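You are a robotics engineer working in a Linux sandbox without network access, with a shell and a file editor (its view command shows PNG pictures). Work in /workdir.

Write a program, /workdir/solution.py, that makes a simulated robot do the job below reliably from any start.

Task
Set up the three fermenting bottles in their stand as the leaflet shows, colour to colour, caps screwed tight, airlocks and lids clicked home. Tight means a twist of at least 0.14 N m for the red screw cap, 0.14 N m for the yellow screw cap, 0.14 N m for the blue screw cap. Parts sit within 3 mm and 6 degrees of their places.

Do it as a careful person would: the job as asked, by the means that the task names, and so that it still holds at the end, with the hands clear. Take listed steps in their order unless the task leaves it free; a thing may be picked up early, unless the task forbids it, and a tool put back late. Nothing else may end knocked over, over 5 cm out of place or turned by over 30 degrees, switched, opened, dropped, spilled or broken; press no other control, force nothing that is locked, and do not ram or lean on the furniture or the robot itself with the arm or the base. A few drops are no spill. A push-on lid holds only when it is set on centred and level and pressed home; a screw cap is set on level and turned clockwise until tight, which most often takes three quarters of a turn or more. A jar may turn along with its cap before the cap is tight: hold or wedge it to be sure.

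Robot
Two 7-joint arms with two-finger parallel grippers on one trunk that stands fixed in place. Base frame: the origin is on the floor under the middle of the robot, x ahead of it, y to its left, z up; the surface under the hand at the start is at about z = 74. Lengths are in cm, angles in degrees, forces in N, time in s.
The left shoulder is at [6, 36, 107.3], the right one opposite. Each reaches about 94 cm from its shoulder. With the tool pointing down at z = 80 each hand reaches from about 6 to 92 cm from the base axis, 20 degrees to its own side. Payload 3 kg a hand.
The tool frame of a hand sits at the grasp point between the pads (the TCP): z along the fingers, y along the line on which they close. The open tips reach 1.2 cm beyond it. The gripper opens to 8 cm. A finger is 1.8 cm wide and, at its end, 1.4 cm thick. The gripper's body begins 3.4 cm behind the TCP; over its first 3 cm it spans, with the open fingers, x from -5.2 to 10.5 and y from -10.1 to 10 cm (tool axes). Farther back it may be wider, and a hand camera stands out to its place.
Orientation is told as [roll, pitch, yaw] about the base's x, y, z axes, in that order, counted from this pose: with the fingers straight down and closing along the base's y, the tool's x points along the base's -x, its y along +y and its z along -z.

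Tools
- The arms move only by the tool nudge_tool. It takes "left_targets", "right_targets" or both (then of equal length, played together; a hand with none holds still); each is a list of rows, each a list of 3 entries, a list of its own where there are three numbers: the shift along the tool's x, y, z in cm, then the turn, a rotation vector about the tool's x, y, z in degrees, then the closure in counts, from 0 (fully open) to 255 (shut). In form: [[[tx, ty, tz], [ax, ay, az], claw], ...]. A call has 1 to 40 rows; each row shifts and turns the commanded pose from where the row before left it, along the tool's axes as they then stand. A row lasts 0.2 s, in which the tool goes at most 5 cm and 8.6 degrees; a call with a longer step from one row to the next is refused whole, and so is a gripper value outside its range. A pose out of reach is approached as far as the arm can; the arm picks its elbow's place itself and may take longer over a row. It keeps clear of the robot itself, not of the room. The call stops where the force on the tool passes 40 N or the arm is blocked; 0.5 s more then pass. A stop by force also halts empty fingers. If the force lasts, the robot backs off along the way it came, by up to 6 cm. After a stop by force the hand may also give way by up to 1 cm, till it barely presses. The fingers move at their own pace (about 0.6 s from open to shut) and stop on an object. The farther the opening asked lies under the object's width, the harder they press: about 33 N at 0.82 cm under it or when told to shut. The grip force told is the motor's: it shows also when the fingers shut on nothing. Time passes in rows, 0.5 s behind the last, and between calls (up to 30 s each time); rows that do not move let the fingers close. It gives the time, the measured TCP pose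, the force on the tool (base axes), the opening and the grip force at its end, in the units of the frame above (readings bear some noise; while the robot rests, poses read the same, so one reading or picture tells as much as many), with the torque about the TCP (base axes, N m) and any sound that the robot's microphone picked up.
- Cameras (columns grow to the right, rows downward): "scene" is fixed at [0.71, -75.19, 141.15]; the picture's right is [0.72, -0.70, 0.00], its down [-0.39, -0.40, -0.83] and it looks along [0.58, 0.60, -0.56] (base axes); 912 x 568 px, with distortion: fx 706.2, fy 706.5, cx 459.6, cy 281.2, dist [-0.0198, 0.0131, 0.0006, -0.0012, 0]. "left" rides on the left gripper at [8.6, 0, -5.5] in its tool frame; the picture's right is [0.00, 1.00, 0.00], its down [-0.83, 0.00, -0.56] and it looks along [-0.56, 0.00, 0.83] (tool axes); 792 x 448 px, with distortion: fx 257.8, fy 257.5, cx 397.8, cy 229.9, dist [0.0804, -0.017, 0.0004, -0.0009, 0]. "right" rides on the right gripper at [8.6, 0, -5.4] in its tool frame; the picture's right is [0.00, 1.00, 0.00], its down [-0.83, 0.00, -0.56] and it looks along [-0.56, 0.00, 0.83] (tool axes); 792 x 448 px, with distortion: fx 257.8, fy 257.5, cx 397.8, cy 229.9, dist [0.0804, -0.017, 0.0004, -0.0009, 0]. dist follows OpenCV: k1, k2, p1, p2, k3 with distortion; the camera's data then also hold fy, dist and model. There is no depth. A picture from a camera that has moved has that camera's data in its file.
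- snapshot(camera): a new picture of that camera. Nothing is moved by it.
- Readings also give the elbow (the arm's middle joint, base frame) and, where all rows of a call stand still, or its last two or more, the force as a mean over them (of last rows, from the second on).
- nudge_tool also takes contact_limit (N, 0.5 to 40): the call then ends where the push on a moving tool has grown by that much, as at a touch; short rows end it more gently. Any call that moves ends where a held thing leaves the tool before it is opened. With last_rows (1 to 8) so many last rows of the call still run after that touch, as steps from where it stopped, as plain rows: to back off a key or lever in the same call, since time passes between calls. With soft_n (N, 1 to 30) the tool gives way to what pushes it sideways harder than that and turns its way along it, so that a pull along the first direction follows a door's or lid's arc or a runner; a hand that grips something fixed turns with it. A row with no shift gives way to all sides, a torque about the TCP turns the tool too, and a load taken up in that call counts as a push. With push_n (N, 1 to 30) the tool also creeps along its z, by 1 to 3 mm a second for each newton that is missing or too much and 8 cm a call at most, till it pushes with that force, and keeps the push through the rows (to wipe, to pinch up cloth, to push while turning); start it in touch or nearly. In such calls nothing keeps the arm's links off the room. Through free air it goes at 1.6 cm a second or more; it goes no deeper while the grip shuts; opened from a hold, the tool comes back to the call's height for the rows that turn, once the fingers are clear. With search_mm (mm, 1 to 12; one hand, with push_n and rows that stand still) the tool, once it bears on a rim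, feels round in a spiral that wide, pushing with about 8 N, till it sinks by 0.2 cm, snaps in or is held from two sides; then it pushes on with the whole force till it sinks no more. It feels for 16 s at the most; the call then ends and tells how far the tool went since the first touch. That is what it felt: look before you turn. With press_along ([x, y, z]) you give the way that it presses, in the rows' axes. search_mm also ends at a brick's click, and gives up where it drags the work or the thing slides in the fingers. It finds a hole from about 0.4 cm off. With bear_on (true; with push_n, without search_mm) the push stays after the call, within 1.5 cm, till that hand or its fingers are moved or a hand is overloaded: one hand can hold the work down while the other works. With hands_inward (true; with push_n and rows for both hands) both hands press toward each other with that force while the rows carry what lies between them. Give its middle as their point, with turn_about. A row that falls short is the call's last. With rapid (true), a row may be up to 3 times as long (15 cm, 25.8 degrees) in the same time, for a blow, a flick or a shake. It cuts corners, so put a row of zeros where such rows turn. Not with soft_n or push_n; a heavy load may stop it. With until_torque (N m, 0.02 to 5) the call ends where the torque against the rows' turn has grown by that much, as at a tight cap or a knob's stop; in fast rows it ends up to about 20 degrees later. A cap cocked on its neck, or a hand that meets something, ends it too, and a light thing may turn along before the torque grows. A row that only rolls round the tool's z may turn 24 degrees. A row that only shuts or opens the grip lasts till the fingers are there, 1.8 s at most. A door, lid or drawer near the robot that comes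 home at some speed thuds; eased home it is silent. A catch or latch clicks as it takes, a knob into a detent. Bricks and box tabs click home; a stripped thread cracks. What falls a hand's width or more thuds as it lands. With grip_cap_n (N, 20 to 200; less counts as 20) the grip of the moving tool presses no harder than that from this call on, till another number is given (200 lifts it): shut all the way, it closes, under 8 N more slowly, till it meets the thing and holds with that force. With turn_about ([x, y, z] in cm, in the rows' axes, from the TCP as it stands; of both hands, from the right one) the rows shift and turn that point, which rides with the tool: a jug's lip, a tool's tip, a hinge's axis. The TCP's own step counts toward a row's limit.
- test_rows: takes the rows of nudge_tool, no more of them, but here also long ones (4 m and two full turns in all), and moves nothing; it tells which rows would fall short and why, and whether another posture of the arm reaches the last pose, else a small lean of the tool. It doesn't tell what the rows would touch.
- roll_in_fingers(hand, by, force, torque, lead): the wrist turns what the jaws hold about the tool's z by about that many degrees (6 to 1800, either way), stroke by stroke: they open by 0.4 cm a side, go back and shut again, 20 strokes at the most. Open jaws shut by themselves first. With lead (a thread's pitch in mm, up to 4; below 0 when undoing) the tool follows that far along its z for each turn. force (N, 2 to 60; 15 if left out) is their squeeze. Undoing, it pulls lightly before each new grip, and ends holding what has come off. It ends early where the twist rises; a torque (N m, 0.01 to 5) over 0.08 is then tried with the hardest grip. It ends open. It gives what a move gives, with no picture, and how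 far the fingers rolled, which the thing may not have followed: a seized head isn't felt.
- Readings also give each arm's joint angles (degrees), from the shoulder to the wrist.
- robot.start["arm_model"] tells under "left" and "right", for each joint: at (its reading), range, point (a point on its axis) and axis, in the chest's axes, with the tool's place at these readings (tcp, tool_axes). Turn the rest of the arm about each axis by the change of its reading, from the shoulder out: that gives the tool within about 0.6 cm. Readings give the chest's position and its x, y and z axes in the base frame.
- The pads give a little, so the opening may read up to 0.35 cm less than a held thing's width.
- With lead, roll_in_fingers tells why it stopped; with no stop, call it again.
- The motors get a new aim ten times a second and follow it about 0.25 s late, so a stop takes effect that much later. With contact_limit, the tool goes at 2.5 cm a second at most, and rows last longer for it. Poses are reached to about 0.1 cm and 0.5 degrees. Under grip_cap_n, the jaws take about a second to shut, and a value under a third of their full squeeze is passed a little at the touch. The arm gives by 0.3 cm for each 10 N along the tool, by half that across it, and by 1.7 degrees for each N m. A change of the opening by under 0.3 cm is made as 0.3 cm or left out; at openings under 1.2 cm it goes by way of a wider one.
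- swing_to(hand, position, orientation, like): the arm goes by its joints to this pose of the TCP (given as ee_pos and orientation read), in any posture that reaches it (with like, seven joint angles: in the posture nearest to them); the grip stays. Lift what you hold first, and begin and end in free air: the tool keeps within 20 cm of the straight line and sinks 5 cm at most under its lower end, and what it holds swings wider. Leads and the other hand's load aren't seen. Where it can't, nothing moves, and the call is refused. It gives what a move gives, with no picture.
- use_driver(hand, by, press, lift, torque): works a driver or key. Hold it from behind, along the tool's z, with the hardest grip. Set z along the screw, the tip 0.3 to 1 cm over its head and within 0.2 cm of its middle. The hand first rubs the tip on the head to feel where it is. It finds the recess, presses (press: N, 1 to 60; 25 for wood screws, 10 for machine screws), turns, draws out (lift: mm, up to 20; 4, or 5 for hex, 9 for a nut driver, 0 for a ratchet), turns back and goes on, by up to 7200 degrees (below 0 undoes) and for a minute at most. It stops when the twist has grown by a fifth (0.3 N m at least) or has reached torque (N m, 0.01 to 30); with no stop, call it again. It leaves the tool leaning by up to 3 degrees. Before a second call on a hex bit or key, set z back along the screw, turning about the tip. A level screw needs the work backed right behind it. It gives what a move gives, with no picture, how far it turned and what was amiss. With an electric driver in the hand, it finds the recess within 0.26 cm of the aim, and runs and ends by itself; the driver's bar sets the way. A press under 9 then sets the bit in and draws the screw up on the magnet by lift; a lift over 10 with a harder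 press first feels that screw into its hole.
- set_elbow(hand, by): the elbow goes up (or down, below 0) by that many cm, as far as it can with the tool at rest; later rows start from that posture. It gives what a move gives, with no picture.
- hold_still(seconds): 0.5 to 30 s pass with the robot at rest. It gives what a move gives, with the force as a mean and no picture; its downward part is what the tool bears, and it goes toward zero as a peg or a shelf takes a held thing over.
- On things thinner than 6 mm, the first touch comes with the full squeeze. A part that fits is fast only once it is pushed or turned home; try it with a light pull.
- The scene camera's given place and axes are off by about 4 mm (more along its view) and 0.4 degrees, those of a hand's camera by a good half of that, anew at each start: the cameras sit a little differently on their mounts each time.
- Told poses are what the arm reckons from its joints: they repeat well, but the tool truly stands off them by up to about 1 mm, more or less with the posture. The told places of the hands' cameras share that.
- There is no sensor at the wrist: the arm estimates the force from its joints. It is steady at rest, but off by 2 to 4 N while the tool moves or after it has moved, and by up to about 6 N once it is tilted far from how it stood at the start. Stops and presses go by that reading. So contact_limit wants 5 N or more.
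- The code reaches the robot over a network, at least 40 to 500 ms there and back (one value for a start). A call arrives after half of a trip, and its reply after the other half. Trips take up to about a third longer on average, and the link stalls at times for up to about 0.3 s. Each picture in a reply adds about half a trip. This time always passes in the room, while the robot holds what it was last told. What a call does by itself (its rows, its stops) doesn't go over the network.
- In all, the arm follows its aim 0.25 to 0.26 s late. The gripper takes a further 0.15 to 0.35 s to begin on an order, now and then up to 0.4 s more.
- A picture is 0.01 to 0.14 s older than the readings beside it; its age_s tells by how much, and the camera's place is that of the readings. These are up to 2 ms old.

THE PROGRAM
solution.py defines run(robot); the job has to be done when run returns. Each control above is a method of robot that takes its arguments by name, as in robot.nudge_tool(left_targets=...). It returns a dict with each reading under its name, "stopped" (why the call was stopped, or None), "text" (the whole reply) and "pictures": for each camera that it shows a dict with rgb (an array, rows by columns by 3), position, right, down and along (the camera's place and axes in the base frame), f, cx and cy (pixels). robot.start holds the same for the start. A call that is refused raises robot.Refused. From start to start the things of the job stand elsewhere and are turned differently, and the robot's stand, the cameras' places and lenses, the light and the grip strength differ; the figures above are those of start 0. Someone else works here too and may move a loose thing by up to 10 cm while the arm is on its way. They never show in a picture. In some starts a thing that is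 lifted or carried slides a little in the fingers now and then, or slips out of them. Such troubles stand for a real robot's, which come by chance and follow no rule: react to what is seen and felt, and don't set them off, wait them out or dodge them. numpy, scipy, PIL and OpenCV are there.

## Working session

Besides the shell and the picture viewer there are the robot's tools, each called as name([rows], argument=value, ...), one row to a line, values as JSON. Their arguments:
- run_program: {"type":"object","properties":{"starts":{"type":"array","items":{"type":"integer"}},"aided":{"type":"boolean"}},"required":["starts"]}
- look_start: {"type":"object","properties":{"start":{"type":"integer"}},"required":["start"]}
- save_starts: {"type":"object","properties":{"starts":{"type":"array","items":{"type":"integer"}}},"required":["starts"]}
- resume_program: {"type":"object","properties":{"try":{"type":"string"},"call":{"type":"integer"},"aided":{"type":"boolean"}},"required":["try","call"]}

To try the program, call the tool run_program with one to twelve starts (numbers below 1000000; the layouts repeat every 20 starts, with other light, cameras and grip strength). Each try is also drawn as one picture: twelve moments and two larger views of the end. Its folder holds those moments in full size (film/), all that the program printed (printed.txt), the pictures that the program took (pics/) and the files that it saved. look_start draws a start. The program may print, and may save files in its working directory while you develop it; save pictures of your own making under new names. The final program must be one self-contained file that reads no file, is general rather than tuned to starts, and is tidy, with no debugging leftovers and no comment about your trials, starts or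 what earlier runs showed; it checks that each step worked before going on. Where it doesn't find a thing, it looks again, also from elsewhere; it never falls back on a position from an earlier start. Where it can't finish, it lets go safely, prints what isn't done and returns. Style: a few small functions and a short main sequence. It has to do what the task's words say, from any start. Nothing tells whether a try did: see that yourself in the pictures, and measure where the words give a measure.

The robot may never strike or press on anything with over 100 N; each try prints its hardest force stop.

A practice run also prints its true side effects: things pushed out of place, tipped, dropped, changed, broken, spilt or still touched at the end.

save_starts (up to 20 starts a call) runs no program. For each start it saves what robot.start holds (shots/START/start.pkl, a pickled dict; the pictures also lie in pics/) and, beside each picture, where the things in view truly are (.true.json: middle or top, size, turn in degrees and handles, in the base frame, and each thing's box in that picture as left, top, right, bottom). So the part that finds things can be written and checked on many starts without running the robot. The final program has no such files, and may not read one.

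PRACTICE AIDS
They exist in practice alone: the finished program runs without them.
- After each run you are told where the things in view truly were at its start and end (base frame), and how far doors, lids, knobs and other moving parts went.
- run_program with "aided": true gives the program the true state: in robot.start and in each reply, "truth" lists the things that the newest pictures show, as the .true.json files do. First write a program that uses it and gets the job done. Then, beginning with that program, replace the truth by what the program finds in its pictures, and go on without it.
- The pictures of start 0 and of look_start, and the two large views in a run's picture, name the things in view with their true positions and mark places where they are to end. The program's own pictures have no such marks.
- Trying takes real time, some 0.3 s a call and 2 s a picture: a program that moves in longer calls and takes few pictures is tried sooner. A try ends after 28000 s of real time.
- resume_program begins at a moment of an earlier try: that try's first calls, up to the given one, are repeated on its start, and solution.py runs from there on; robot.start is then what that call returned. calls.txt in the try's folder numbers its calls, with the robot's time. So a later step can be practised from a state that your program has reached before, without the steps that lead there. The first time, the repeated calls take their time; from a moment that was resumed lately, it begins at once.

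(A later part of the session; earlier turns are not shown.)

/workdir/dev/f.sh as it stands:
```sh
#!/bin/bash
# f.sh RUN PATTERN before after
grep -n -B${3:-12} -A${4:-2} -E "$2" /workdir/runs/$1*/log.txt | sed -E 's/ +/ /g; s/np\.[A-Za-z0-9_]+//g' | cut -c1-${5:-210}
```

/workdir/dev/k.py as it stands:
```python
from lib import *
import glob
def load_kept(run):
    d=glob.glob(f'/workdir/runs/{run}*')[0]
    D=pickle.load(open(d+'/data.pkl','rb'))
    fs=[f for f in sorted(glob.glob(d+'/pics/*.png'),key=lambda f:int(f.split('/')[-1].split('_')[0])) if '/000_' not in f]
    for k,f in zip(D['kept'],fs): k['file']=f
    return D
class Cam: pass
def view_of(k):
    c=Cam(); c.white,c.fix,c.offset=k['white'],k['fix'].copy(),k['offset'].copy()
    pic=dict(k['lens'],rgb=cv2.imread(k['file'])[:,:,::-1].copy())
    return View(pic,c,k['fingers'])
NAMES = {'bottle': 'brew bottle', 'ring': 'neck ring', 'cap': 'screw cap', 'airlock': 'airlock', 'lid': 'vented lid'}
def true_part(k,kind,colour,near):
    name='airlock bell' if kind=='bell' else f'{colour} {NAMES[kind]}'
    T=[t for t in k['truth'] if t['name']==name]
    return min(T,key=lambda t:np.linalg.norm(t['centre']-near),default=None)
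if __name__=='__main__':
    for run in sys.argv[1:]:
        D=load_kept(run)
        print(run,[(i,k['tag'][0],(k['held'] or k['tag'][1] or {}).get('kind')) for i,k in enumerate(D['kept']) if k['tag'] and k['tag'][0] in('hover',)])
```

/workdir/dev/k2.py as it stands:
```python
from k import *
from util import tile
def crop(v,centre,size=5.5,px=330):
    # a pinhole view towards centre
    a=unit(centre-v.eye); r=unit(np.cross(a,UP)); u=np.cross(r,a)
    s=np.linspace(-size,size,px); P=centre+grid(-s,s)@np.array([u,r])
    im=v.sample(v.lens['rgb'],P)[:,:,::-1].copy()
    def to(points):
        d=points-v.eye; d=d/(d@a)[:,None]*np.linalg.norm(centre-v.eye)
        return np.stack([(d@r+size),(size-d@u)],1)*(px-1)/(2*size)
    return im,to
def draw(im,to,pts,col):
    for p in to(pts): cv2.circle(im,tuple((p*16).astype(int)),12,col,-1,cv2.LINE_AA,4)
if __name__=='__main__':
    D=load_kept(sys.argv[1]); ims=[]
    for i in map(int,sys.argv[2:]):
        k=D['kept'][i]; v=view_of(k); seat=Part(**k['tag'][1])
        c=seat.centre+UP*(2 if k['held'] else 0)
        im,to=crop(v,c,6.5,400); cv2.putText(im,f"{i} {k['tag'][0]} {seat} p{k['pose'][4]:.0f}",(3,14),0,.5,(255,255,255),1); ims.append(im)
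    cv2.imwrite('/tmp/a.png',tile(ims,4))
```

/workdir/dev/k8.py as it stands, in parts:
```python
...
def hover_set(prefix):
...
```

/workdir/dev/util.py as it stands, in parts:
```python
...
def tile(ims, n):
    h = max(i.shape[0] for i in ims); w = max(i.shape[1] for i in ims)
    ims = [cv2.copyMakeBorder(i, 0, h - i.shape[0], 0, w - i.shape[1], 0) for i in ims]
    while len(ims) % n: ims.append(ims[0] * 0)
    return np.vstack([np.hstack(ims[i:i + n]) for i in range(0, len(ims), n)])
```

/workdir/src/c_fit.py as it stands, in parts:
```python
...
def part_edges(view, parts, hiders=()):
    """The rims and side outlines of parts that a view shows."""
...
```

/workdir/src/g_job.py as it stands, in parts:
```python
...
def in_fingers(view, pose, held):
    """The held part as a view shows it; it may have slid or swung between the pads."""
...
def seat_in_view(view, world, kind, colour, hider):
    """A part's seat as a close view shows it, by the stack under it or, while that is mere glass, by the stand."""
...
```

```bash
cd /workdir/dev && export OMP_NUM_THREADS=1; cat > k9.py <<'E'
from k8 import *
from k2 import crop,draw,tile
H=hover_set(sys.argv[1]); ims=[]
for a in sys.argv[2:]:
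    r,i=a.split('/'); h=[h for h in H if h['run'].endswith('start'+r) and h['i']==int(i)][0]
    k=h['k']; v=view_of(k); p=in_fingers(v,k['pose'],h['held']); s=seat_in_view(v,h['w'],p.kind,h['colour'],p)
    im,to=crop(v,h['seat'].centre,6.5,460); stack=[replace(q,centre=q.centre+s.centre-h['seat'].centre) for q in h['w'].stacks[h['colour']]]
    if stack: draw(im,to,part_edges(v,stack[:4],[p])[0],(0,255,0))
    draw(im,to,part_edges(v,[p])[0],(255,255,255))
    cv2.putText(im,f"{a} p{k['pose'][4]:.0f}",(3,14),0,.5,(255,255,255),1); ims.append(im)
cv2.imwrite('/tmp/a.png',tile(ims,4))
E
python k9.py 017 60/62 64/58 62/55 75/109 77/67 60/79 68/59 73/105
```

```text
(no output)
```

View /tmp/a.png

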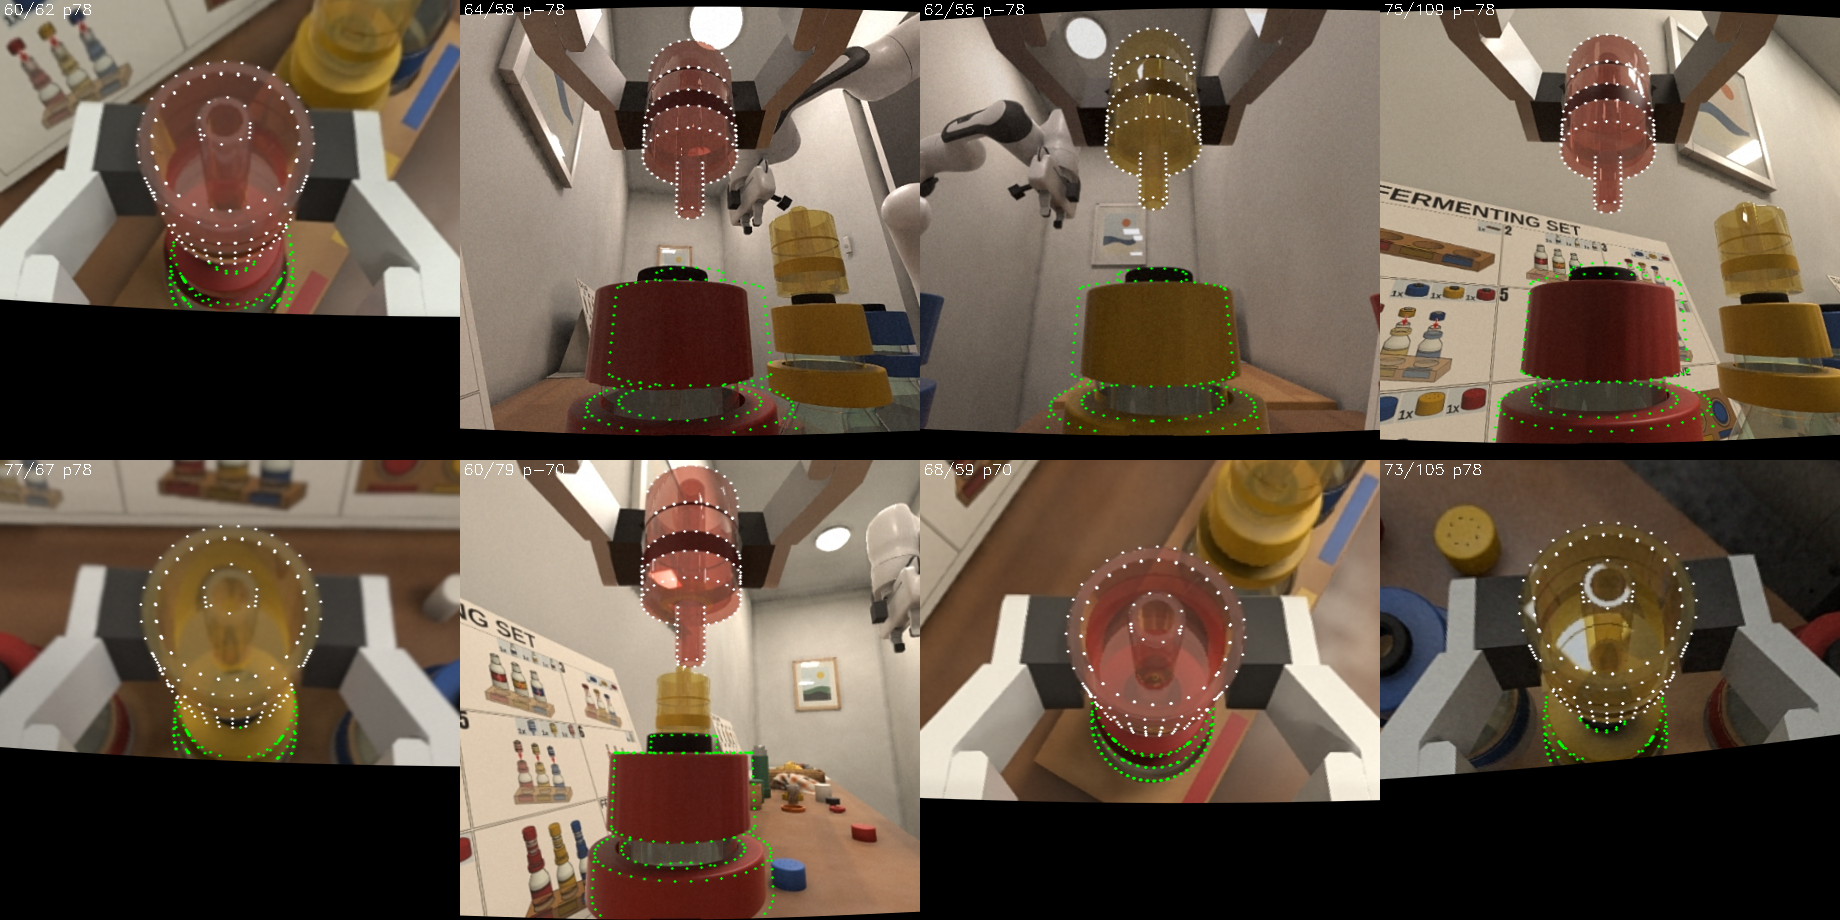

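```bash
cd /workdir; for s in 60 65 67 75 61; do echo "=== $s"; dev/f.sh 017_start$s "FAILED2? the (left|right) arm did not" 4 0 330 | grep -v picture; done; echo; dev/f.sh 017_start62 "passed its limit" 6 2 260
```

```text
=== 60
830-HELD 0.86 [ 0.09 -0.08 -0.06] 0.0 true-est [-0.12 0.07 -0.05] tilt 1 yaw -115.0
831-SEAT 0.79 [ 0.34 -0.06 0.01]
832- #680 1152.5 r [ 63.55 8.09 98.4 0. -12.1 80. ] miss [-0.31 -0.24 1.56] F [-3.3 1.8 1.9] w 1.7 true-est [-0.04 0.1 -0.06] tilt 1 yaw -115.0
833:FAILED the right arm did not get where it was sent
835- #682 1154.2 l [ 37.92 50.03 109.92 -0.1 -0.1 0.2 ] miss [-0.06 0.02 -0.05] F [ 0.7 -0.2 -0.6] w 7.96 
836- #683 1155.3 r [ 63.64 7.99 99.61 0. -12.1 79.5 ] miss [ 0.09 -0.1 -4.79] F [-2.2 4.3 1.2] w 1.7 true-est [-0.03 0.1 -0.07] tilt 1 yaw -116.0
837:FAILED2 the right arm did not get where it was sent
839- #685 1156.7 l [ 37.92 50.03 109.92 -0.1 -0.1 0.2 ] miss [-0.06 0.02 -0.05] F [ 0.9 0.1 -0.4] w 7.96 
840- #686 1157.8 r [ 63.72 7.95 100.75 0. -12.1 79.5 ] miss [ 0.08 -0.04 -4.86] F [-2.4 4.1 0.4] w 1.7 true-est [-0.11 0.14 -0.01] tilt 1 yaw -116.0
841:FAILED2 the right arm did not get where it was sent
=== 65
843- #726 1198.5 r [ 43.84 -22.25 99.32 0.2 0.2 70.1 ] miss [-0.03 -0.01 -0.02] F [1.8 0.8 1.2] w 4.38 {'hardest press of base, trunk or arm so far': '42 N'} 
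844- #728 1199.8 r [ 43.83 -22.26 104.01 0.2 0.2 70.1 ] miss [-0.04 -0.02 0.01] F [1.2 0.5 0.5] w 4.38 {'hardest press of base, trunk or arm so far': '42 N'} 
845- #729 1202.4 r [ 37.99 -23.42 104.02 0.2 -26. 30. ] miss [0.07 0.04 0.02] F [2. 1. 1.] w 4.38 {'hardest press of base, trunk or arm so far': '42 N'} 
846- #730 1204.9 r [ 37.92 -23.48 97.76 0.2 -26. 30.1 ] miss [ 0. -0.02 16.09] F [1.8 2.4 1.4] w 4.38 {'hardest press of base, trunk or arm so far': '42 N'} 
847:FAILED the right arm did not get where it was sent
=== 67
803-SHIFT white bell [68.38 91.66 74.9 ] left [ 68.38 91.66 75.68 0. 28. -110. ] 1.0084867611227488
804- #680 1272.0 l [ 38.09 50.01 109.85 -0.1 -0.1 -0.4 ] miss [ 0.07 0. -0.1 ] F [-0.1 -1.1 0.3] w 4.35 
805- #683 1282.2 l [ 60.24 91.54 98.73 -0.2 27.9 -110.1 ] miss [ 0.24 -0.13 -0.27] F [-0.3 -0.2 -0.6] w 4.35 
806- #684 1286.3 l [ 68.34 91.59 82.05 0.3 28.2 -110.5 ] miss [-0.04 -0.08 0.37] F [ 0.8 1.4 -1.3] w 4.35 stopped in row 16 (left hand): the force on the tool passed its limit at 70 N (the readings are from after the stop); the commanded pose is now the me 
807:FAILED the left arm did not get where it was sent
--
839- #718 1344.9 l [ 68.22 91.76 81.94 -1. -20.4 69.9 ] miss [-0.02 0.09 0.3 ] F [-6.7 2.2 4.3] w 4.35 
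841-FIT white bell moved [-0.21 -0.16 -0. ] scores 0.69 0.22 fine-rough [ 0.01 -0.02 -0. ] az -20.0 11.0 true-est [-10.73 -99.4 16.7 ] tilt 0 yaw -101.0
842- #720 1346.7 l [ 68.24 91.63 81.98 -3. -21.6 74.1 ] miss [0.21 0.12 1.34] F [1.3 0.5 0.5] w 4.35 stopped in row 3 (left hand): the force on the tool passed its limit at 41 N (the readings are from after the stop); the commanded pose is now the mea 
843:FAILED the left arm did not get where it was sent
=== 75
816- #670 1276.2 r [ 74.47 -38.42 81.63 0.1 -12.1 113.5 ] miss [ 0.01 -0.11 0.07] F [ 1.3 -0.4 2.9] w 2.92 true-est [ 0.06 0.07 -0. ] tilt 90 yaw -150.0
817- #673 1283.2 r [ 49.99 -38.33 103.94 0. -12.1 113.5 ] miss [-0.01 0.01 -0.06] F [ 0.4 -0.8 2.9] w 2.92 true-est [ 0.04 0.08 -0.01] tilt 90 yaw -138.0
818- #674 1286.9 r [ 50.05 -11.8 103.91 0.8 77.8 180.9 ] miss [ 0.05 -0.04 -0.09] F [ 0.1 -1.3 2.9] w 2.92 true-est [0.12 0. 0.02] tilt 0 yaw -180.0
819- #675 1288.1 r [ 50.85 -11.81 102.8 0.7 77.8 180.3 ] miss [-6.35 -0.05 8.37] F [1.1 0. 3.5] w 2.92 true-est [0.12 0.01 0.03] tilt 0 yaw 180.0
820:FAILED the right arm did not get where it was sent
=== 61
722- test right [ 51.38 24.47 78.05 0. 11.77 150. ] row 3, 4, 5 (row 3: joint 3, 6, 7 at its end (1 is at the shoulder); short by 5.1 cm and 41.0 degrees; another posture of the arm 
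723- test right [ 51.38 24.47 78.05 0. 11.77 150. ] row 3, 4, 5 (row 3: joint 3, 6, 7 at its end (1 is at the shoulder); short by 5.1 cm and 41.0 degrees; another posture of the arm 
724- #615 1005.5 r [ 50.05 3.79 103.99 -0.4 -78.3 0.4 ] miss [ 0.05 -0.07 -0.01] F [-0.9 1.2 -2.3] w 2.92 true-est [-0.1 -0.08 -0.12] tilt 0 yaw 180.0
725- #616 1008.4 r [ 49.94 12.33 103.91 -0.3 -41.3 62.3 ] miss [ -0.06 -12.14 -0.09] F [ 0.6 -1.4 -1.5] w 2.92 true-est [ 0.04 -0.1 -0.06] tilt 37 yaw -118.0
726:FAILED2 the right arm did not get where it was sent

592- #480 851.4 r [ 75.27 -24.1 75.48 -0.2 -11.9 65.9 ] miss [-0.11 0.05 -0.08] F [-1.5 3. 4.6] w 6.05 
593-PICKED red airlock true-est [-0.17 -0.2 0. ] tilt 90 yaw -100.0 
594- #481 853.4 r [ 75.26 -24.1 81.37 -0.2 -11.9 65.9 ] miss [-0.12 0.05 -0.19] F [-1.2 2.5 1.3] w 6.05 true-est [-0.16 -0.2 0.01] tilt 90 yaw -35.0
595- #484 859.7 r [ 59.94 -24.14 98.85 -0.1 -11.9 65.9 ] miss [-0.06 -0. -0.15] F [-0.6 2.1 0.8] w 6.03 true-est [-0.14 -0.16 0.03] tilt 90 yaw -26.0
596- #485 862.6 r [ 59.98 -12.08 98.95 -0.1 -0.1 149.8 ] miss [-0.02 -0.08 -0.05] F [1.2 1.7 1.3] w 6.03 true-est [ 0.22 -0.02 0.13] tilt 90 yaw 149.0
597- #486 867.0 r [ 59.98 -12.08 77.86 -0.1 -0.1 149.7 ] miss [-0.02 -0.08 -0.12] F [0.7 1.6 0. ] w 6.03 true-est [ 0.22 -0.12 0.12] tilt 90 yaw 149.0
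598: #487 869.2 r [ 59.91 -12.01 75.39 -0.1 -0.1 149.8 ] miss [-0.09 -0.01 0.21] F [-0.9 1.8 2.3] w 6.03 c stopped in row 7 (right hand): the force on the tool passed its limit at 40 N (the readings are from after the stop); the commanded pose is now the me tr
599- #488 870.5 r [ 59.91 -12.01 75.39 -0.1 -0.1 149.8 ] miss [-0.09 -0.01 0.21] F [-0.7 1.7 1.6] w 6.03 c stopped in row 1 (right hand): the force on the tool changed by as much as was asked; the commanded pose now lies on the row's line, as far along as t tr
600- #489 871.8 r [ 59.91 -12.01 75.39 -0.1 -0.1 149.8 ] miss [-0.09 -0.01 0. ] F [-0.9 1.6 1.9] w 7.33 
```

```bash
cd /workdir && sed -n 818,852p runs/017_start60/log.txt | sed -E 's/ +/ /g' | grep -v picture| cut -c1-230; echo; grep -n -m1 -B8 "hardest press" runs/017_start65/log.txt | sed -E 's/ +/ /g' | cut -c1-250; grep -n -E "^(FAILED|FETCH white|SHIFT|FETCH red lid|FETCH red air)" runs/017_start65/log.txt | cut -c1-200; grep -c "hardest press" runs/017*/log.txt; grep "^LOOSE" runs/017_start65/log.txt | sed -E 's/np\.[A-Za-z0-9_]+//g' | grep -o "('white bell[^)]*)\|^LOOSE" | tr '\n' ' ' | sed 's/LOOSE/\n/g'
```

```text
 #668 1138.0 r [ 76.05 -55.56 77.21 0. -11.9 29.9 ] miss [ 0.02 -0.01 0.03] F [-2.5 2.9 2. ] w 2.99 c 
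 #669 1139.3 r [ 76.05 -55.58 77.23 0. -11.9 29.9 ] miss [ 0.02 -0.03 0.05] F [-2.3 2.9 2.1] w 1.7 
PICKED white bell true-est [-0.06 0.02 0.05] tilt 1 yaw -165.0 
 #670 1141.2 r [ 76.04 -55.67 83.24 0. -11.9 29.9 ] miss [ 0.01 -0.12 0.06] F [-0.7 3.2 1. ] w 1.7 true-est [-0.05 0.01 0.04] tilt 1 yaw -165.0
 test right [ 63.58 8.27 98.28 0. -11.9 80. ] row 3, 4 (row 3: joint 1 at its end (1 is at the shoulder); short by 1.7 cm and 1.0 degrees; another posture of the arm reaches th
 test right [ 63.58 8.27 98.28 0. -11.9 80. ] row 3, 4 (row 3: joint 1 at its end (1 is at the shoulder); short by 1.8 cm and 1.0 degrees; another posture of the arm reaches th
 #675 1144.3 r [ 60.03 -55.72 103.93 -0.1 -11.9 29.9 ] miss [ 0.03 -0.13 -0.07] F [-1. 1.6 -0.4] w 1.7 true-est [-0.04 0.06 0.05] tilt 1 yaw -165.0
 #676 1148.0 r [ 60.03 8.24 104.12 -0.1 -11.9 80.1 ] miss [ 0.03 -0.03 0.12] F [-2.3 1.7 1.5] w 1.7 true-est [ 0.05 -0.06 0.06] tilt 1 yaw -115.0
 #677 1150.0 r [ 63.32 8.18 98.94 0. -12.1 80. ] miss [-0.26 -0.09 0.66] F [-3.2 1.8 1.1] w 1.7 true-est [-0.04 -0.01 -0.06] tilt 1 yaw -115.0
 #678 1150.9 r [ 63.43 8.12 98.79 0. -12.1 80. ] miss [-0.15 -0.15 0.51] F [-3.3 1.3 1.8] w 1.7 true-est [-0.05 -0.05 -0.01] tilt 1 yaw -115.0
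HOVER white bell true-est [-0.05 -0.05 -0.01] tilt 1 yaw -115.0 seat true-est [-0.2 -0.19 5.5 ] tilt 1 yaw -115.0
HELD 0.86 [ 0.09 -0.08 -0.06] 0.0 true-est [-0.12 0.07 -0.05] tilt 1 yaw -115.0
SEAT 0.79 [ 0.34 -0.06 0.01]
 #680 1152.5 r [ 63.55 8.09 98.4 0. -12.1 80. ] miss [-0.31 -0.24 1.56] F [-3.3 1.8 1.9] w 1.7 true-est [-0.04 0.1 -0.06] tilt 1 yaw -115.0
FAILED the right arm did not get where it was sent
 #682 1154.2 l [ 37.92 50.03 109.92 -0.1 -0.1 0.2 ] miss [-0.06 0.02 -0.05] F [ 0.7 -0.2 -0.6] w 7.96 
 #683 1155.3 r [ 63.64 7.99 99.61 0. -12.1 79.5 ] miss [ 0.09 -0.1 -4.79] F [-2.2 4.3 1.2] w 1.7 true-est [-0.03 0.1 -0.07] tilt 1 yaw -116.0
FAILED2 the right arm did not get where it was sent
 #685 1156.7 l [ 37.92 50.03 109.92 -0.1 -0.1 0.2 ] miss [-0.06 0.02 -0.05] F [ 0.9 0.1 -0.4] w 7.96 
 #686 1157.8 r [ 63.72 7.95 100.75 0. -12.1 79.5 ] miss [ 0.08 -0.04 -4.86] F [-2.4 4.1 0.4] w 1.7 true-est [-0.11 0.14 -0.01] tilt 1 yaw -116.0
FAILED2 the right arm did not get where it was sent
 #688 1159.1 l [ 37.92 50.03 109.92 -0.1 -0.1 0.2 ] miss [-0.06 0.02 -0.05] F [ 0.8 0.1 -0.3] w 7.96 
 #692 1165.5 r [ 39.87 7.84 103.86 0. -12.1 79.5 ] miss [-0.13 -0.11 -0.14] F [-1.3 2.1 2.6] w 1.7 true-est [-0.06 0.15 -0.02] tilt 1 yaw -116.0
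 #693 1167.0 r [ 39.86 -7.98 103.94 -0.1 -11.9 60. ] miss [-0.14 -0. -0.06] F [-1.3 2.2 0.3] w 1.7 true-est [-0.05 0.2 -0. ] tilt 0 yaw -135.0
 #694 1172.8 r [ 55.77 -8. 79.57 -0.1 -11.9 60. ] miss [-0.15 -0.02 -0.12] F [-0.9 3.2 0.6] w 1.7 true-est [-0.06 0.12 -0.03] tilt 0 yaw -135.0
 #695 1175.1 r [ 55.8 -8. 77.24 -0.1 -12. 60. ] miss [-0.12 -0.02 0.35] F [-1.8 2.1 0.1] w 1.7 c stopped in row 7 (right hand): the force on the tool changed by as much as was asked; the commanded pose now lies on the row's line, 
 #696 1176.3 r [ 55.8 -8.01 77.24 -0.1 -11.9 60. ] miss [-0.12 -0.03 0.35] F [-1.6 1.8 -0.7] w 1.7 c stopped in row 1 (right hand): the force on the tool changed by as much as was asked; the commanded pose now lies on the row's li
 #697 1177.6 r [ 55.8 -8. 77.23 -0.1 -11.9 60. ] miss [-0.12 -0.02 -0.01] F [-1.9 1.9 -0.7] w 2.99 
 #698 1179.6 r [ 55.82 -7.94 83.25 -0.1 -11.9 60. ] miss [-0.1 0.04 0.01] F [-2.2 2.4 0.3] w 2.99 
 #700 1181.4 r [ 49.9 -8.03 99.03 -0.2 -12. 60. ] miss [-0.1 -0.06 0.03] F [1.2 2.8 0.8] w 2.99 

578- #475 796.5 r [ 68.55 -66.04 80.48 0. 11.9 118. ] miss [ 0.06 -0.01 -0.08] F [0.2 0.2 0.5] w 4.2 
579- #476 799.7 r [ 68.52 -66.04 75.6 0. 11.9 118. ] miss [ 0.03 -0.01 0.04] F [0.4 0.6 2.5] w 4.2 c 
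580- #477 800.9 r [ 68.52 -66.03 75.61 0. 11.9 118. ] miss [ 0.03 -0. 0.05] F [0.3 0.5 2.6] w 2.91 
581-PICKED red airlock true-est [ 0.02 0.1 -0. ] tilt 90 yaw -166.0 
582- #478 802.8 r [ 68.49 -65.93 81.62 0. 11.9 118. ] miss [0. 0.1 0.06] F [ 1.5 -1.2 -0.2] w 2.91 true-est [ 0.05 0. -0.01] tilt 90 yaw -140.0
583- #481 809.3 r [ 50.02 -66.01 99.03 0. 11.9 118.1 ] miss [ 0.02 -0.01 0.03] F [ 0.8 -0.8 0.2] w 2.91 true-est [ 0.02 -0.02 0.08] tilt 90 yaw -169.0
584- #482 812.6 r [ 50.05 -7.85 99.03 0.3 11.9 180.2 ] miss [0.05 0.15 0.03] F [ 0.2 -0.7 1.3] w 2.91 true-est [ 0.07 0.06 -0.02] tilt 90 yaw 107.0
585- #483 816.8 r [ 52.99 -7.84 78.46 -0.3 12.4 180. ] miss [0.27 0.16 0.35] F [1.1 0.7 1.2] w 2.91 {'the right wrist leant on something, up to 27 N': ''} true-est [ 0.03 0.04 -0.04] tilt 90 yaw -141.0
586: #484 817.8 r [ 53.28 -7.69 78.56 -0.5 12.7 180. ] miss [0.56 0.31 3.25] F [0.5 0.3 1.1] w 2.91 c stopped in row 2 (right hand): the arm was blocked (hand on something outside); the commanded pose is now the measured one {'the right wrist leant o
571:SHIFT red airlock [ 68.11 -65.49  75.5 ] right [ 68.46 -66.09  75.56   0.    12.   120.  ] 0.4477691797341861
590:FETCH red airlock [52.  -8.  75.5] right [52.7  -8.   75.56  0.   12.   -0.18] 1.31
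597:FAILED the red airlock is being moved
626:FETCH red airlock [54.12 -7.34 75.5 ] right [54.82 -7.34 75.56  0.   12.    0.  ] 1.47
659:SHIFT blue airlock [ 54.54 -30.99  75.5 ] right [ 54.54 -30.99  75.64   0.    20.   150.  ] 1.0956934168271886
715:FETCH white bell [ 50.52 -54.2   75.55] right [ 50.52 -54.2   77.2    0.     0.    20.  ] 0.05
743:FETCH white bell [31.82 28.39 74.9 ] right [33.   28.39 75.56  0.   12.    0.  ] 1.4
750:FAILED the white bell is not where it was
778:FETCH white bell [32.52 28.01 74.9 ] right [33.69 28.01 75.56  0.   12.    0.  ] 1.65
784:FAILED the white bell is not where it was
813:FETCH white bell [ 38.65 -32.4   75.55] right [ 38.65 -32.4   77.2    0.     0.    50.  ] 1.21
842:SHIFT white bell [ 37.92 -23.46  74.9 ] right [ 37.92 -23.46  75.67   0.   -26.    30.  ] 5.037948101595602
847:FAILED the right arm did not get where it was sent
875:FETCH white bell [32.15 27.96 74.9 ] right [ 33.33  27.96  75.56   0.   -12.   180.  ] 1.24
881:FAILED the white bell is being moved
909:SHIFT white bell [ 37.93 -23.43  74.9 ] left [ 37.93 -23.43  75.67   0.   -26.    30.  ] 5.380250764897857
915:FAILED the white bell is not where it was
943:FETCH white bell [42.02 86.38 74.9 ] left [43.2  86.38 75.56  0.   12.    0.  ] 1.1
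955:FAILED something is in the way of the white bell
1016:FETCH red lid [ 47.03 -34.58  75.  ] right [ 47.03 -34.58  75.55   0.     0.   110.  ] 0.22
1026:FAILED something is in the way of the red lid
1055:FETCH red lid [ 47.05 -34.54  75.  ] right [ 47.05 -34.54  75.55   0.     0.    60.  ] 0.27
1064:FAILED something is in the way of the red lid
1093:FETCH red lid [ 47.05 -34.6   75.  ] right [ 47.09 -34.7   75.56   0.   -12.   110.  ] 0.54
runs/017_start60/log.txt:0
runs/017_start61/log.txt:0
runs/017_start62/log.txt:0
runs/017_start64/log.txt:0
runs/017_start65/log.txt:322
runs/017_start67/log.txt:0
runs/017_start68/log.txt:0
runs/017_start73/log.txt:0
runs/017_start75/log.txt:0
runs/017_start77/log.txt:0

 ('white bell', [50.5, -54.2, 75.6], , (0.82) ('white bell', [33.9, 72.0, 75.6], , (0.64) ('white bell', [56.4, 65.4, 75.6], , (0.61) 
 ('white bell', [50.5, -54.2, 75.6], , (0.82) ('white bell', [31.8, 28.4, 74.9], , (0.66) ('white bell', [58.2, 86.3, 74.9], , (0.83) 
 ('white bell', [37.7, 29.1, 74.9], , (0.65) ('white bell', [32.5, 28.0, 74.9], , (0.62) 
 ('white bell', [38.6, -32.4, 75.6], , (0.85) ('white bell', [37.9, -23.5, 74.9], , (0.63) 
 ('white bell', [32.2, 28.0, 74.9], , (0.67) 
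 ('white bell', [37.9, -23.4, 74.9], , (0.62) 
 ('white bell', [42.0, 86.4, 74.9], , (0.84) 
 ('white bell', [32.8, 28.4, 75.6], , (0.64) 
 ('white bell', [28.4, 43.5, 74.9], , (0.68) 
 ('white bell', [32.4, 29.4, 74.9], , (0.67) 
```

```bash
cd /workdir && for s in 65 73 75; do dev/f.sh 017_start$s "FAILED something is in the way of the (red lid|red airlock|blue airlock)" 4 0 330 | grep -v picture | sed "s/{'hardest press[^}]*}//; s/(the readings are.*//; s/; the commanded.*//"; done; grep -E "^(FETCH|SHIFT) (red|blue) airlock" runs/017_start7[357]/log.txt | cut -c1-170;  grep -h "^LOOSE" runs/017_start77/log.txt | sed -E 's/np\.[A-Za-z0-9_]+//g' | cut -c1-900; python - <<'E'
import cv2,glob,numpy as np
fs=sorted(glob.glob('runs/017_start65/pics/*.png'),key=lambda f:int(f.split('/')[-1].split('_')[0]))[3:11]
ims=[cv2.imread(f) for f in fs]
cv2.imwrite('/tmp/a.png',np.vstack([np.hstack(ims[i:i+2]) for i in range(0,8,2)]))
E
```

```text
1022-FIT red lid moved [ 0. -0.03 -0. ] scores 0.98 0.87 fine-rough [ 0. -0.03 -0. ] az 0.0 129.0 true-est [-0.03 0.11 0. ] tilt 0 yaw 180.0
1023- #902 1461.6 r [ 47.01 -34.61 80.59 -0.1 0. 109.9 ] miss [-0.03 -0.01 0.04] F [0.6 2. 2.1] w 4.8  
1024- #903 1464.1 r [ 47.15 -34.59 77.51 -0.1 0. 109.9 ] miss [0.11 0.01 1.96] F [2.3 1.3 0.3] w 4.8 c stopped in row 10 (right hand): the arm was blocked (forearm on something outside)
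1025- #904 1465.1 r [ 47.34 -34.45 77.48 -0.5 -0.1 109.8 ] miss [0.3 0.15 1.93] F [1.9 1.5 0.6] w 4.8 c stopped in row 2 (right hand): the arm was blocked (forearm on something outside)
1026:FAILED something is in the way of the red lid
--
1060-FIT red lid moved [-0.01 -0.05 -0. ] scores 0.97 0.96 fine-rough [-0.01 -0.05 -0. ] az 0.0 81.0 true-est [-0.03 0.09 0. ] tilt 0 yaw 180.0
1061- #940 1514.7 r [ 47.04 -34.61 80.62 0. 0. 59.8 ] miss [ 0. -0.02 0.07] F [1.4 0.5 0.6] w 4.8  
1062- #941 1517.2 r [ 47.12 -34.59 77.55 0. 0. 59.8 ] miss [ 0.08 -0. 2. ] F [0.1 2. 1.1] w 4.8 c stopped in row 10 (right hand): the arm was blocked (forearm on something outside)
1063- #942 1518.3 r [ 47.55 -34.49 77.57 -0.6 -0.7 59.7 ] miss [0.51 0.1 2.02] F [-0.1 1.4 0.3] w 4.8 c stopped in row 3 (right hand): the arm was blocked (forearm on something outside)
1064:FAILED something is in the way of the red lid
860-FIT red airlock moved [-0.04 0.06 0. ] scores 0.84 0.85 fine-rough [ 0.09 -0.01 0. ] az -120.0 -114.0 true-est [ 0.05 0.02 -0. ] tilt 90 yaw 66.0
861- #696 1195.7 r [ 57.12 -43.14 80.58 0. -12.1 66.5 ] miss [-0.05 0.02 0.02] F [-0.2 -1.1 -1.4] w 4.22 
862- #697 1198.2 r [ 57.17 -43.12 77.62 0. -12.1 66.3 ] miss [-0. 0.04 2.06] F [-0.5 -1.5 -2.8] w 4.22 c stopped in row 10 (right hand): the force on the tool changed by as much as was asked
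863- #698 1199.4 r [ 57.18 -43.12 77.61 0. -12.1 66.4 ] miss [0.01 0.04 2.05] F [ 0.4 -1.5 -1.5] w 4.19 c stopped in row 2 (right hand): the force on the tool changed by as much as was asked
864:FAILED something is in the way of the red airlock
933-FIT blue airlock moved [ 0.08 -0.14 0. ] scores 0.9 0.85 fine-rough [-0.07 0.06 0. ] az -100.0 -103.0 ?
934- #779 1474.5 r [ 63.99 -42.1 80.48 0.3 -0.1 -12.7 ] miss [ 0. 0.06 -0.02] F [ 1. -0.9 1.9] w 7.32 
935- #780 1477.0 r [ 64. -42.05 77.83 0.3 -0.1 -12.7 ] miss [0.01 0.11 2.33] F [ 0.2 -0.3 3.1] w 7.32 c stopped in row 9 (right hand): the force on the tool changed by as much as was asked
936- #781 1478.3 r [ 64. -42.04 77.78 0.3 -0.1 -12.7 ] miss [0.01 0.12 2.28] F [-1. 1.6 4.8] w 7.32 c stopped in row 2 (right hand): the force on the tool changed by as much as was asked
937:FAILED something is in the way of the blue airlock
--
970-FIT blue airlock moved [ 0.09 -0.05 0. ] scores 0.92 0.82 fine-rough [-0.12 0. 0. ] az -100.0 -103.0 ?
971- #815 1529.6 r [ 64. -42.12 80.57 -0.1 -12. -12.8 ] miss [0. 0. 0.01] F [-0.3 -0.3 2.8] w 7.29 
972- #816 1532.4 r [ 64.06 -42.06 77.69 0. -12. -12.8 ] miss [0.06 0.06 2.13] F [-1.9 0.4 3.7] w 7.32 c stopped in row 10 (right hand): the force on the tool changed by as much as was asked
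973- #817 1533.6 r [ 64.03 -42.1 77.66 0.2 -12.1 -12.7 ] miss [0.03 0.02 2.1 ] F [-3.1 1. 4.2] w 7.29 c stopped in row 2 (right hand): the force on the tool changed by as much as was asked
974:FAILED something is in the way of the blue airlock
--
1007-FIT blue airlock moved [ 0.13 -0.18 0. ] scores 0.92 0.91 fine-rough [0. 0.01 0. ] az -100.0 -103.0 ?
1008- #851 1583.2 r [ 64.03 -42.18 80.64 0. 12.2 -13. ] miss [ 0.06 -0.02 0.08] F [-1.5 0.6 4.8] w 7.29 
1009- #852 1586.7 r [ 64. -42.14 76.2 0.1 12.2 -12.9 ] miss [0.03 0.02 0.64] F [-1.1 -0.4 2.2] w 7.29 c stopped in row 13 (right hand): the force on the tool changed by as much as was asked
1010- #853 1587.9 r [ 64.04 -42.12 76.18 0.1 12.1 -12.9 ] miss [0.07 0.04 0.62] F [ 0.4 -1.6 2.4] w 7.29 c stopped in row 2 (right hand): the force on the tool changed by as much as was asked
1011:FAILED something is in the way of the blue airlock
runs/017_start73/log.txt:SHIFT red airlock [ 57.49 -42.58  75.5 ] right [ 57.14 -43.18  75.56   0.   -12.    60.  ] 5.924931732122416
runs/017_start73/log.txt:SHIFT red airlock [ 57.48 -42.65  75.5 ] right [ 57.13 -43.26  75.5    0.     0.    60.  ] 5.908091900177875
runs/017_start73/log.txt:FETCH red airlock [52.   0.  75.5] left [52.7  -0.   75.64  0.   20.   -0.11] 1.35
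runs/017_start75/log.txt:FETCH red airlock [ 54.92 -47.91  75.5 ] right [ 55.57 -47.67  75.56   0.    12.    20.  ] 1.43
runs/017_start75/log.txt:SHIFT blue airlock [ 63.91 -42.02  75.5 ] right [ 63.91 -42.02  75.5    0.     0.   -10.  ] 0.6317159504992933
runs/017_start75/log.txt:SHIFT blue airlock [ 63.91 -42.07  75.5 ] right [ 63.91 -42.07  75.56   0.   -12.   -10.  ] 0.7253206270499348
runs/017_start75/log.txt:SHIFT blue airlock [ 63.83 -41.98  75.5 ] right [ 63.83 -41.98  75.56   0.    12.   -10.  ] 0.8655599691864279
runs/017_start75/log.txt:SHIFT blue airlock [ 63.83 -42.02  75.5 ] right [ 63.83 -42.02  75.5    0.     0.   170.  ] 0.8803100444940992
runs/017_start75/log.txt:FETCH blue airlock [48.   8.  75.5] right [ 47.3    8.    75.56   0.    12.   179.76] 1.28
runs/017_start77/log.txt:FETCH red airlock [ 48.14 -41.55  75.5 ] right [ 48.49 -40.94  75.56   0.    12.    60.  ] 1.53
runs/017_start77/log.txt:SHIFT blue airlock [ 64.28 -48.23  75.5 ] right [ 64.4  -47.54  75.5    0.     0.    80.  ] 4.714222158183451
runs/017_start77/log.txt:FETCH blue airlock [36.   0.  75.5] right [36.    0.7  75.56  0.   12.   90.07] 1.13
LOOSE [('blue lid', [41.3, -44.4, 75.0], , (0.95)), ('red lid', [37.5, -19.9, 75.0], , (0.95)), ('red ring', [33.5, -12.3, 74.5], , (0.91)), ('blue ring', [53.9, 0.8, 74.5], , (0.89)), ('yellow airlock', [66.6, -67.2, 75.5], , (0.87)), ('white bell', [56.0, -32.9, 75.6], , (0.86)), ('blue cap', [42.1, 10.6, 75.2], , (0.86)), ('red airlock', [48.1, -41.5, 75.5], , (0.86)), ('blue airlock', [64.3, -48.2, 75.5], , (0.85)), ('red cap', [54.8, 10.7, 75.2], , (0.85)), ('white bell', [50.5, -55.7, 75.5], , (0.83)), ('yellow lid', [32.7, -60.3, 75.0], , (0.83)), ('blue bottle', [40.0, 3.4, 80.3], , (0.83)), ('yellow bottle', [68.0, 20.8, 80.3], , (0.82)),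 ('yellow ring', [56.1, -26.7, 74.5], , (0.82)), ('white bell', [50.6, -48.1, 75.5], , (0.8)), ('yellow cap', [49.2, 18.8, 75.2], , (0.8)), ('red bottle', [63.0, 7.8, 80.3], , (0.79))]
LOOSE [('blue lid', [41.3, -44.4, 75.0], , (0.95)), ('red lid', [37.5, -19.9, 75.0], , (0.94)), ('blue ring', [53.9, 0.8, 74.5], , (0.89)), ('yellow airlock', [66.6, -67.3, 75.5], , (0.87)), ('blue airlock', [64.3, -48.2, 75.5], , (0.85)), ('blue cap', [42.1, 10.5, 75.2], , (0.85)), ('red airlock', [48.1, -41.5, 75.5], , (0.85)), ('red cap', [54.8, 10.8, 75.2], , (0.85)), ('white bell', [56.0, -32.9, 75.6], , (0.85)), ('red ring', [33.5, -12.3, 74.5], , (0.84)), ('yellow ring', [48.1, -64.0, 74.5], , (0.83)), ('yellow lid', [32.7, -60.3, 75.0], , (0.83)), ('blue bottle', [40.0, 3.4, 80.3], , (0.82)), ('white bell', [50.4, -55.7, 75.6], , (0.82)), ('yellow bottle', [68.0, 20.8, 80.3], , (0.81)), ('yellow cap', [49.2, 18.8, 75.2], , (0.8)), ('red bottle', [63.0, 7.8, 80.3], , (0.79)), ('white bell', [50.6, -48.1, 75.6], , (0.79))]
LOOSE [('blue lid', [41.3, -44.4, 75.0], , (0.95)), ('red lid', [37.5, -19.9, 75.0], , (0.94)), ('white bell', [56.0, -32.9, 75.6], , (0.85)), ('blue airlock', [64.3, -48.2, 75.5], , (0.85)), ('white bell', [50.5, -55.7, 75.6], , (0.83)), ('yellow lid', [32.7, -60.3, 75.0], , (0.83)), ('white bell', [50.6, -48.1, 75.6], , (0.8))]
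```

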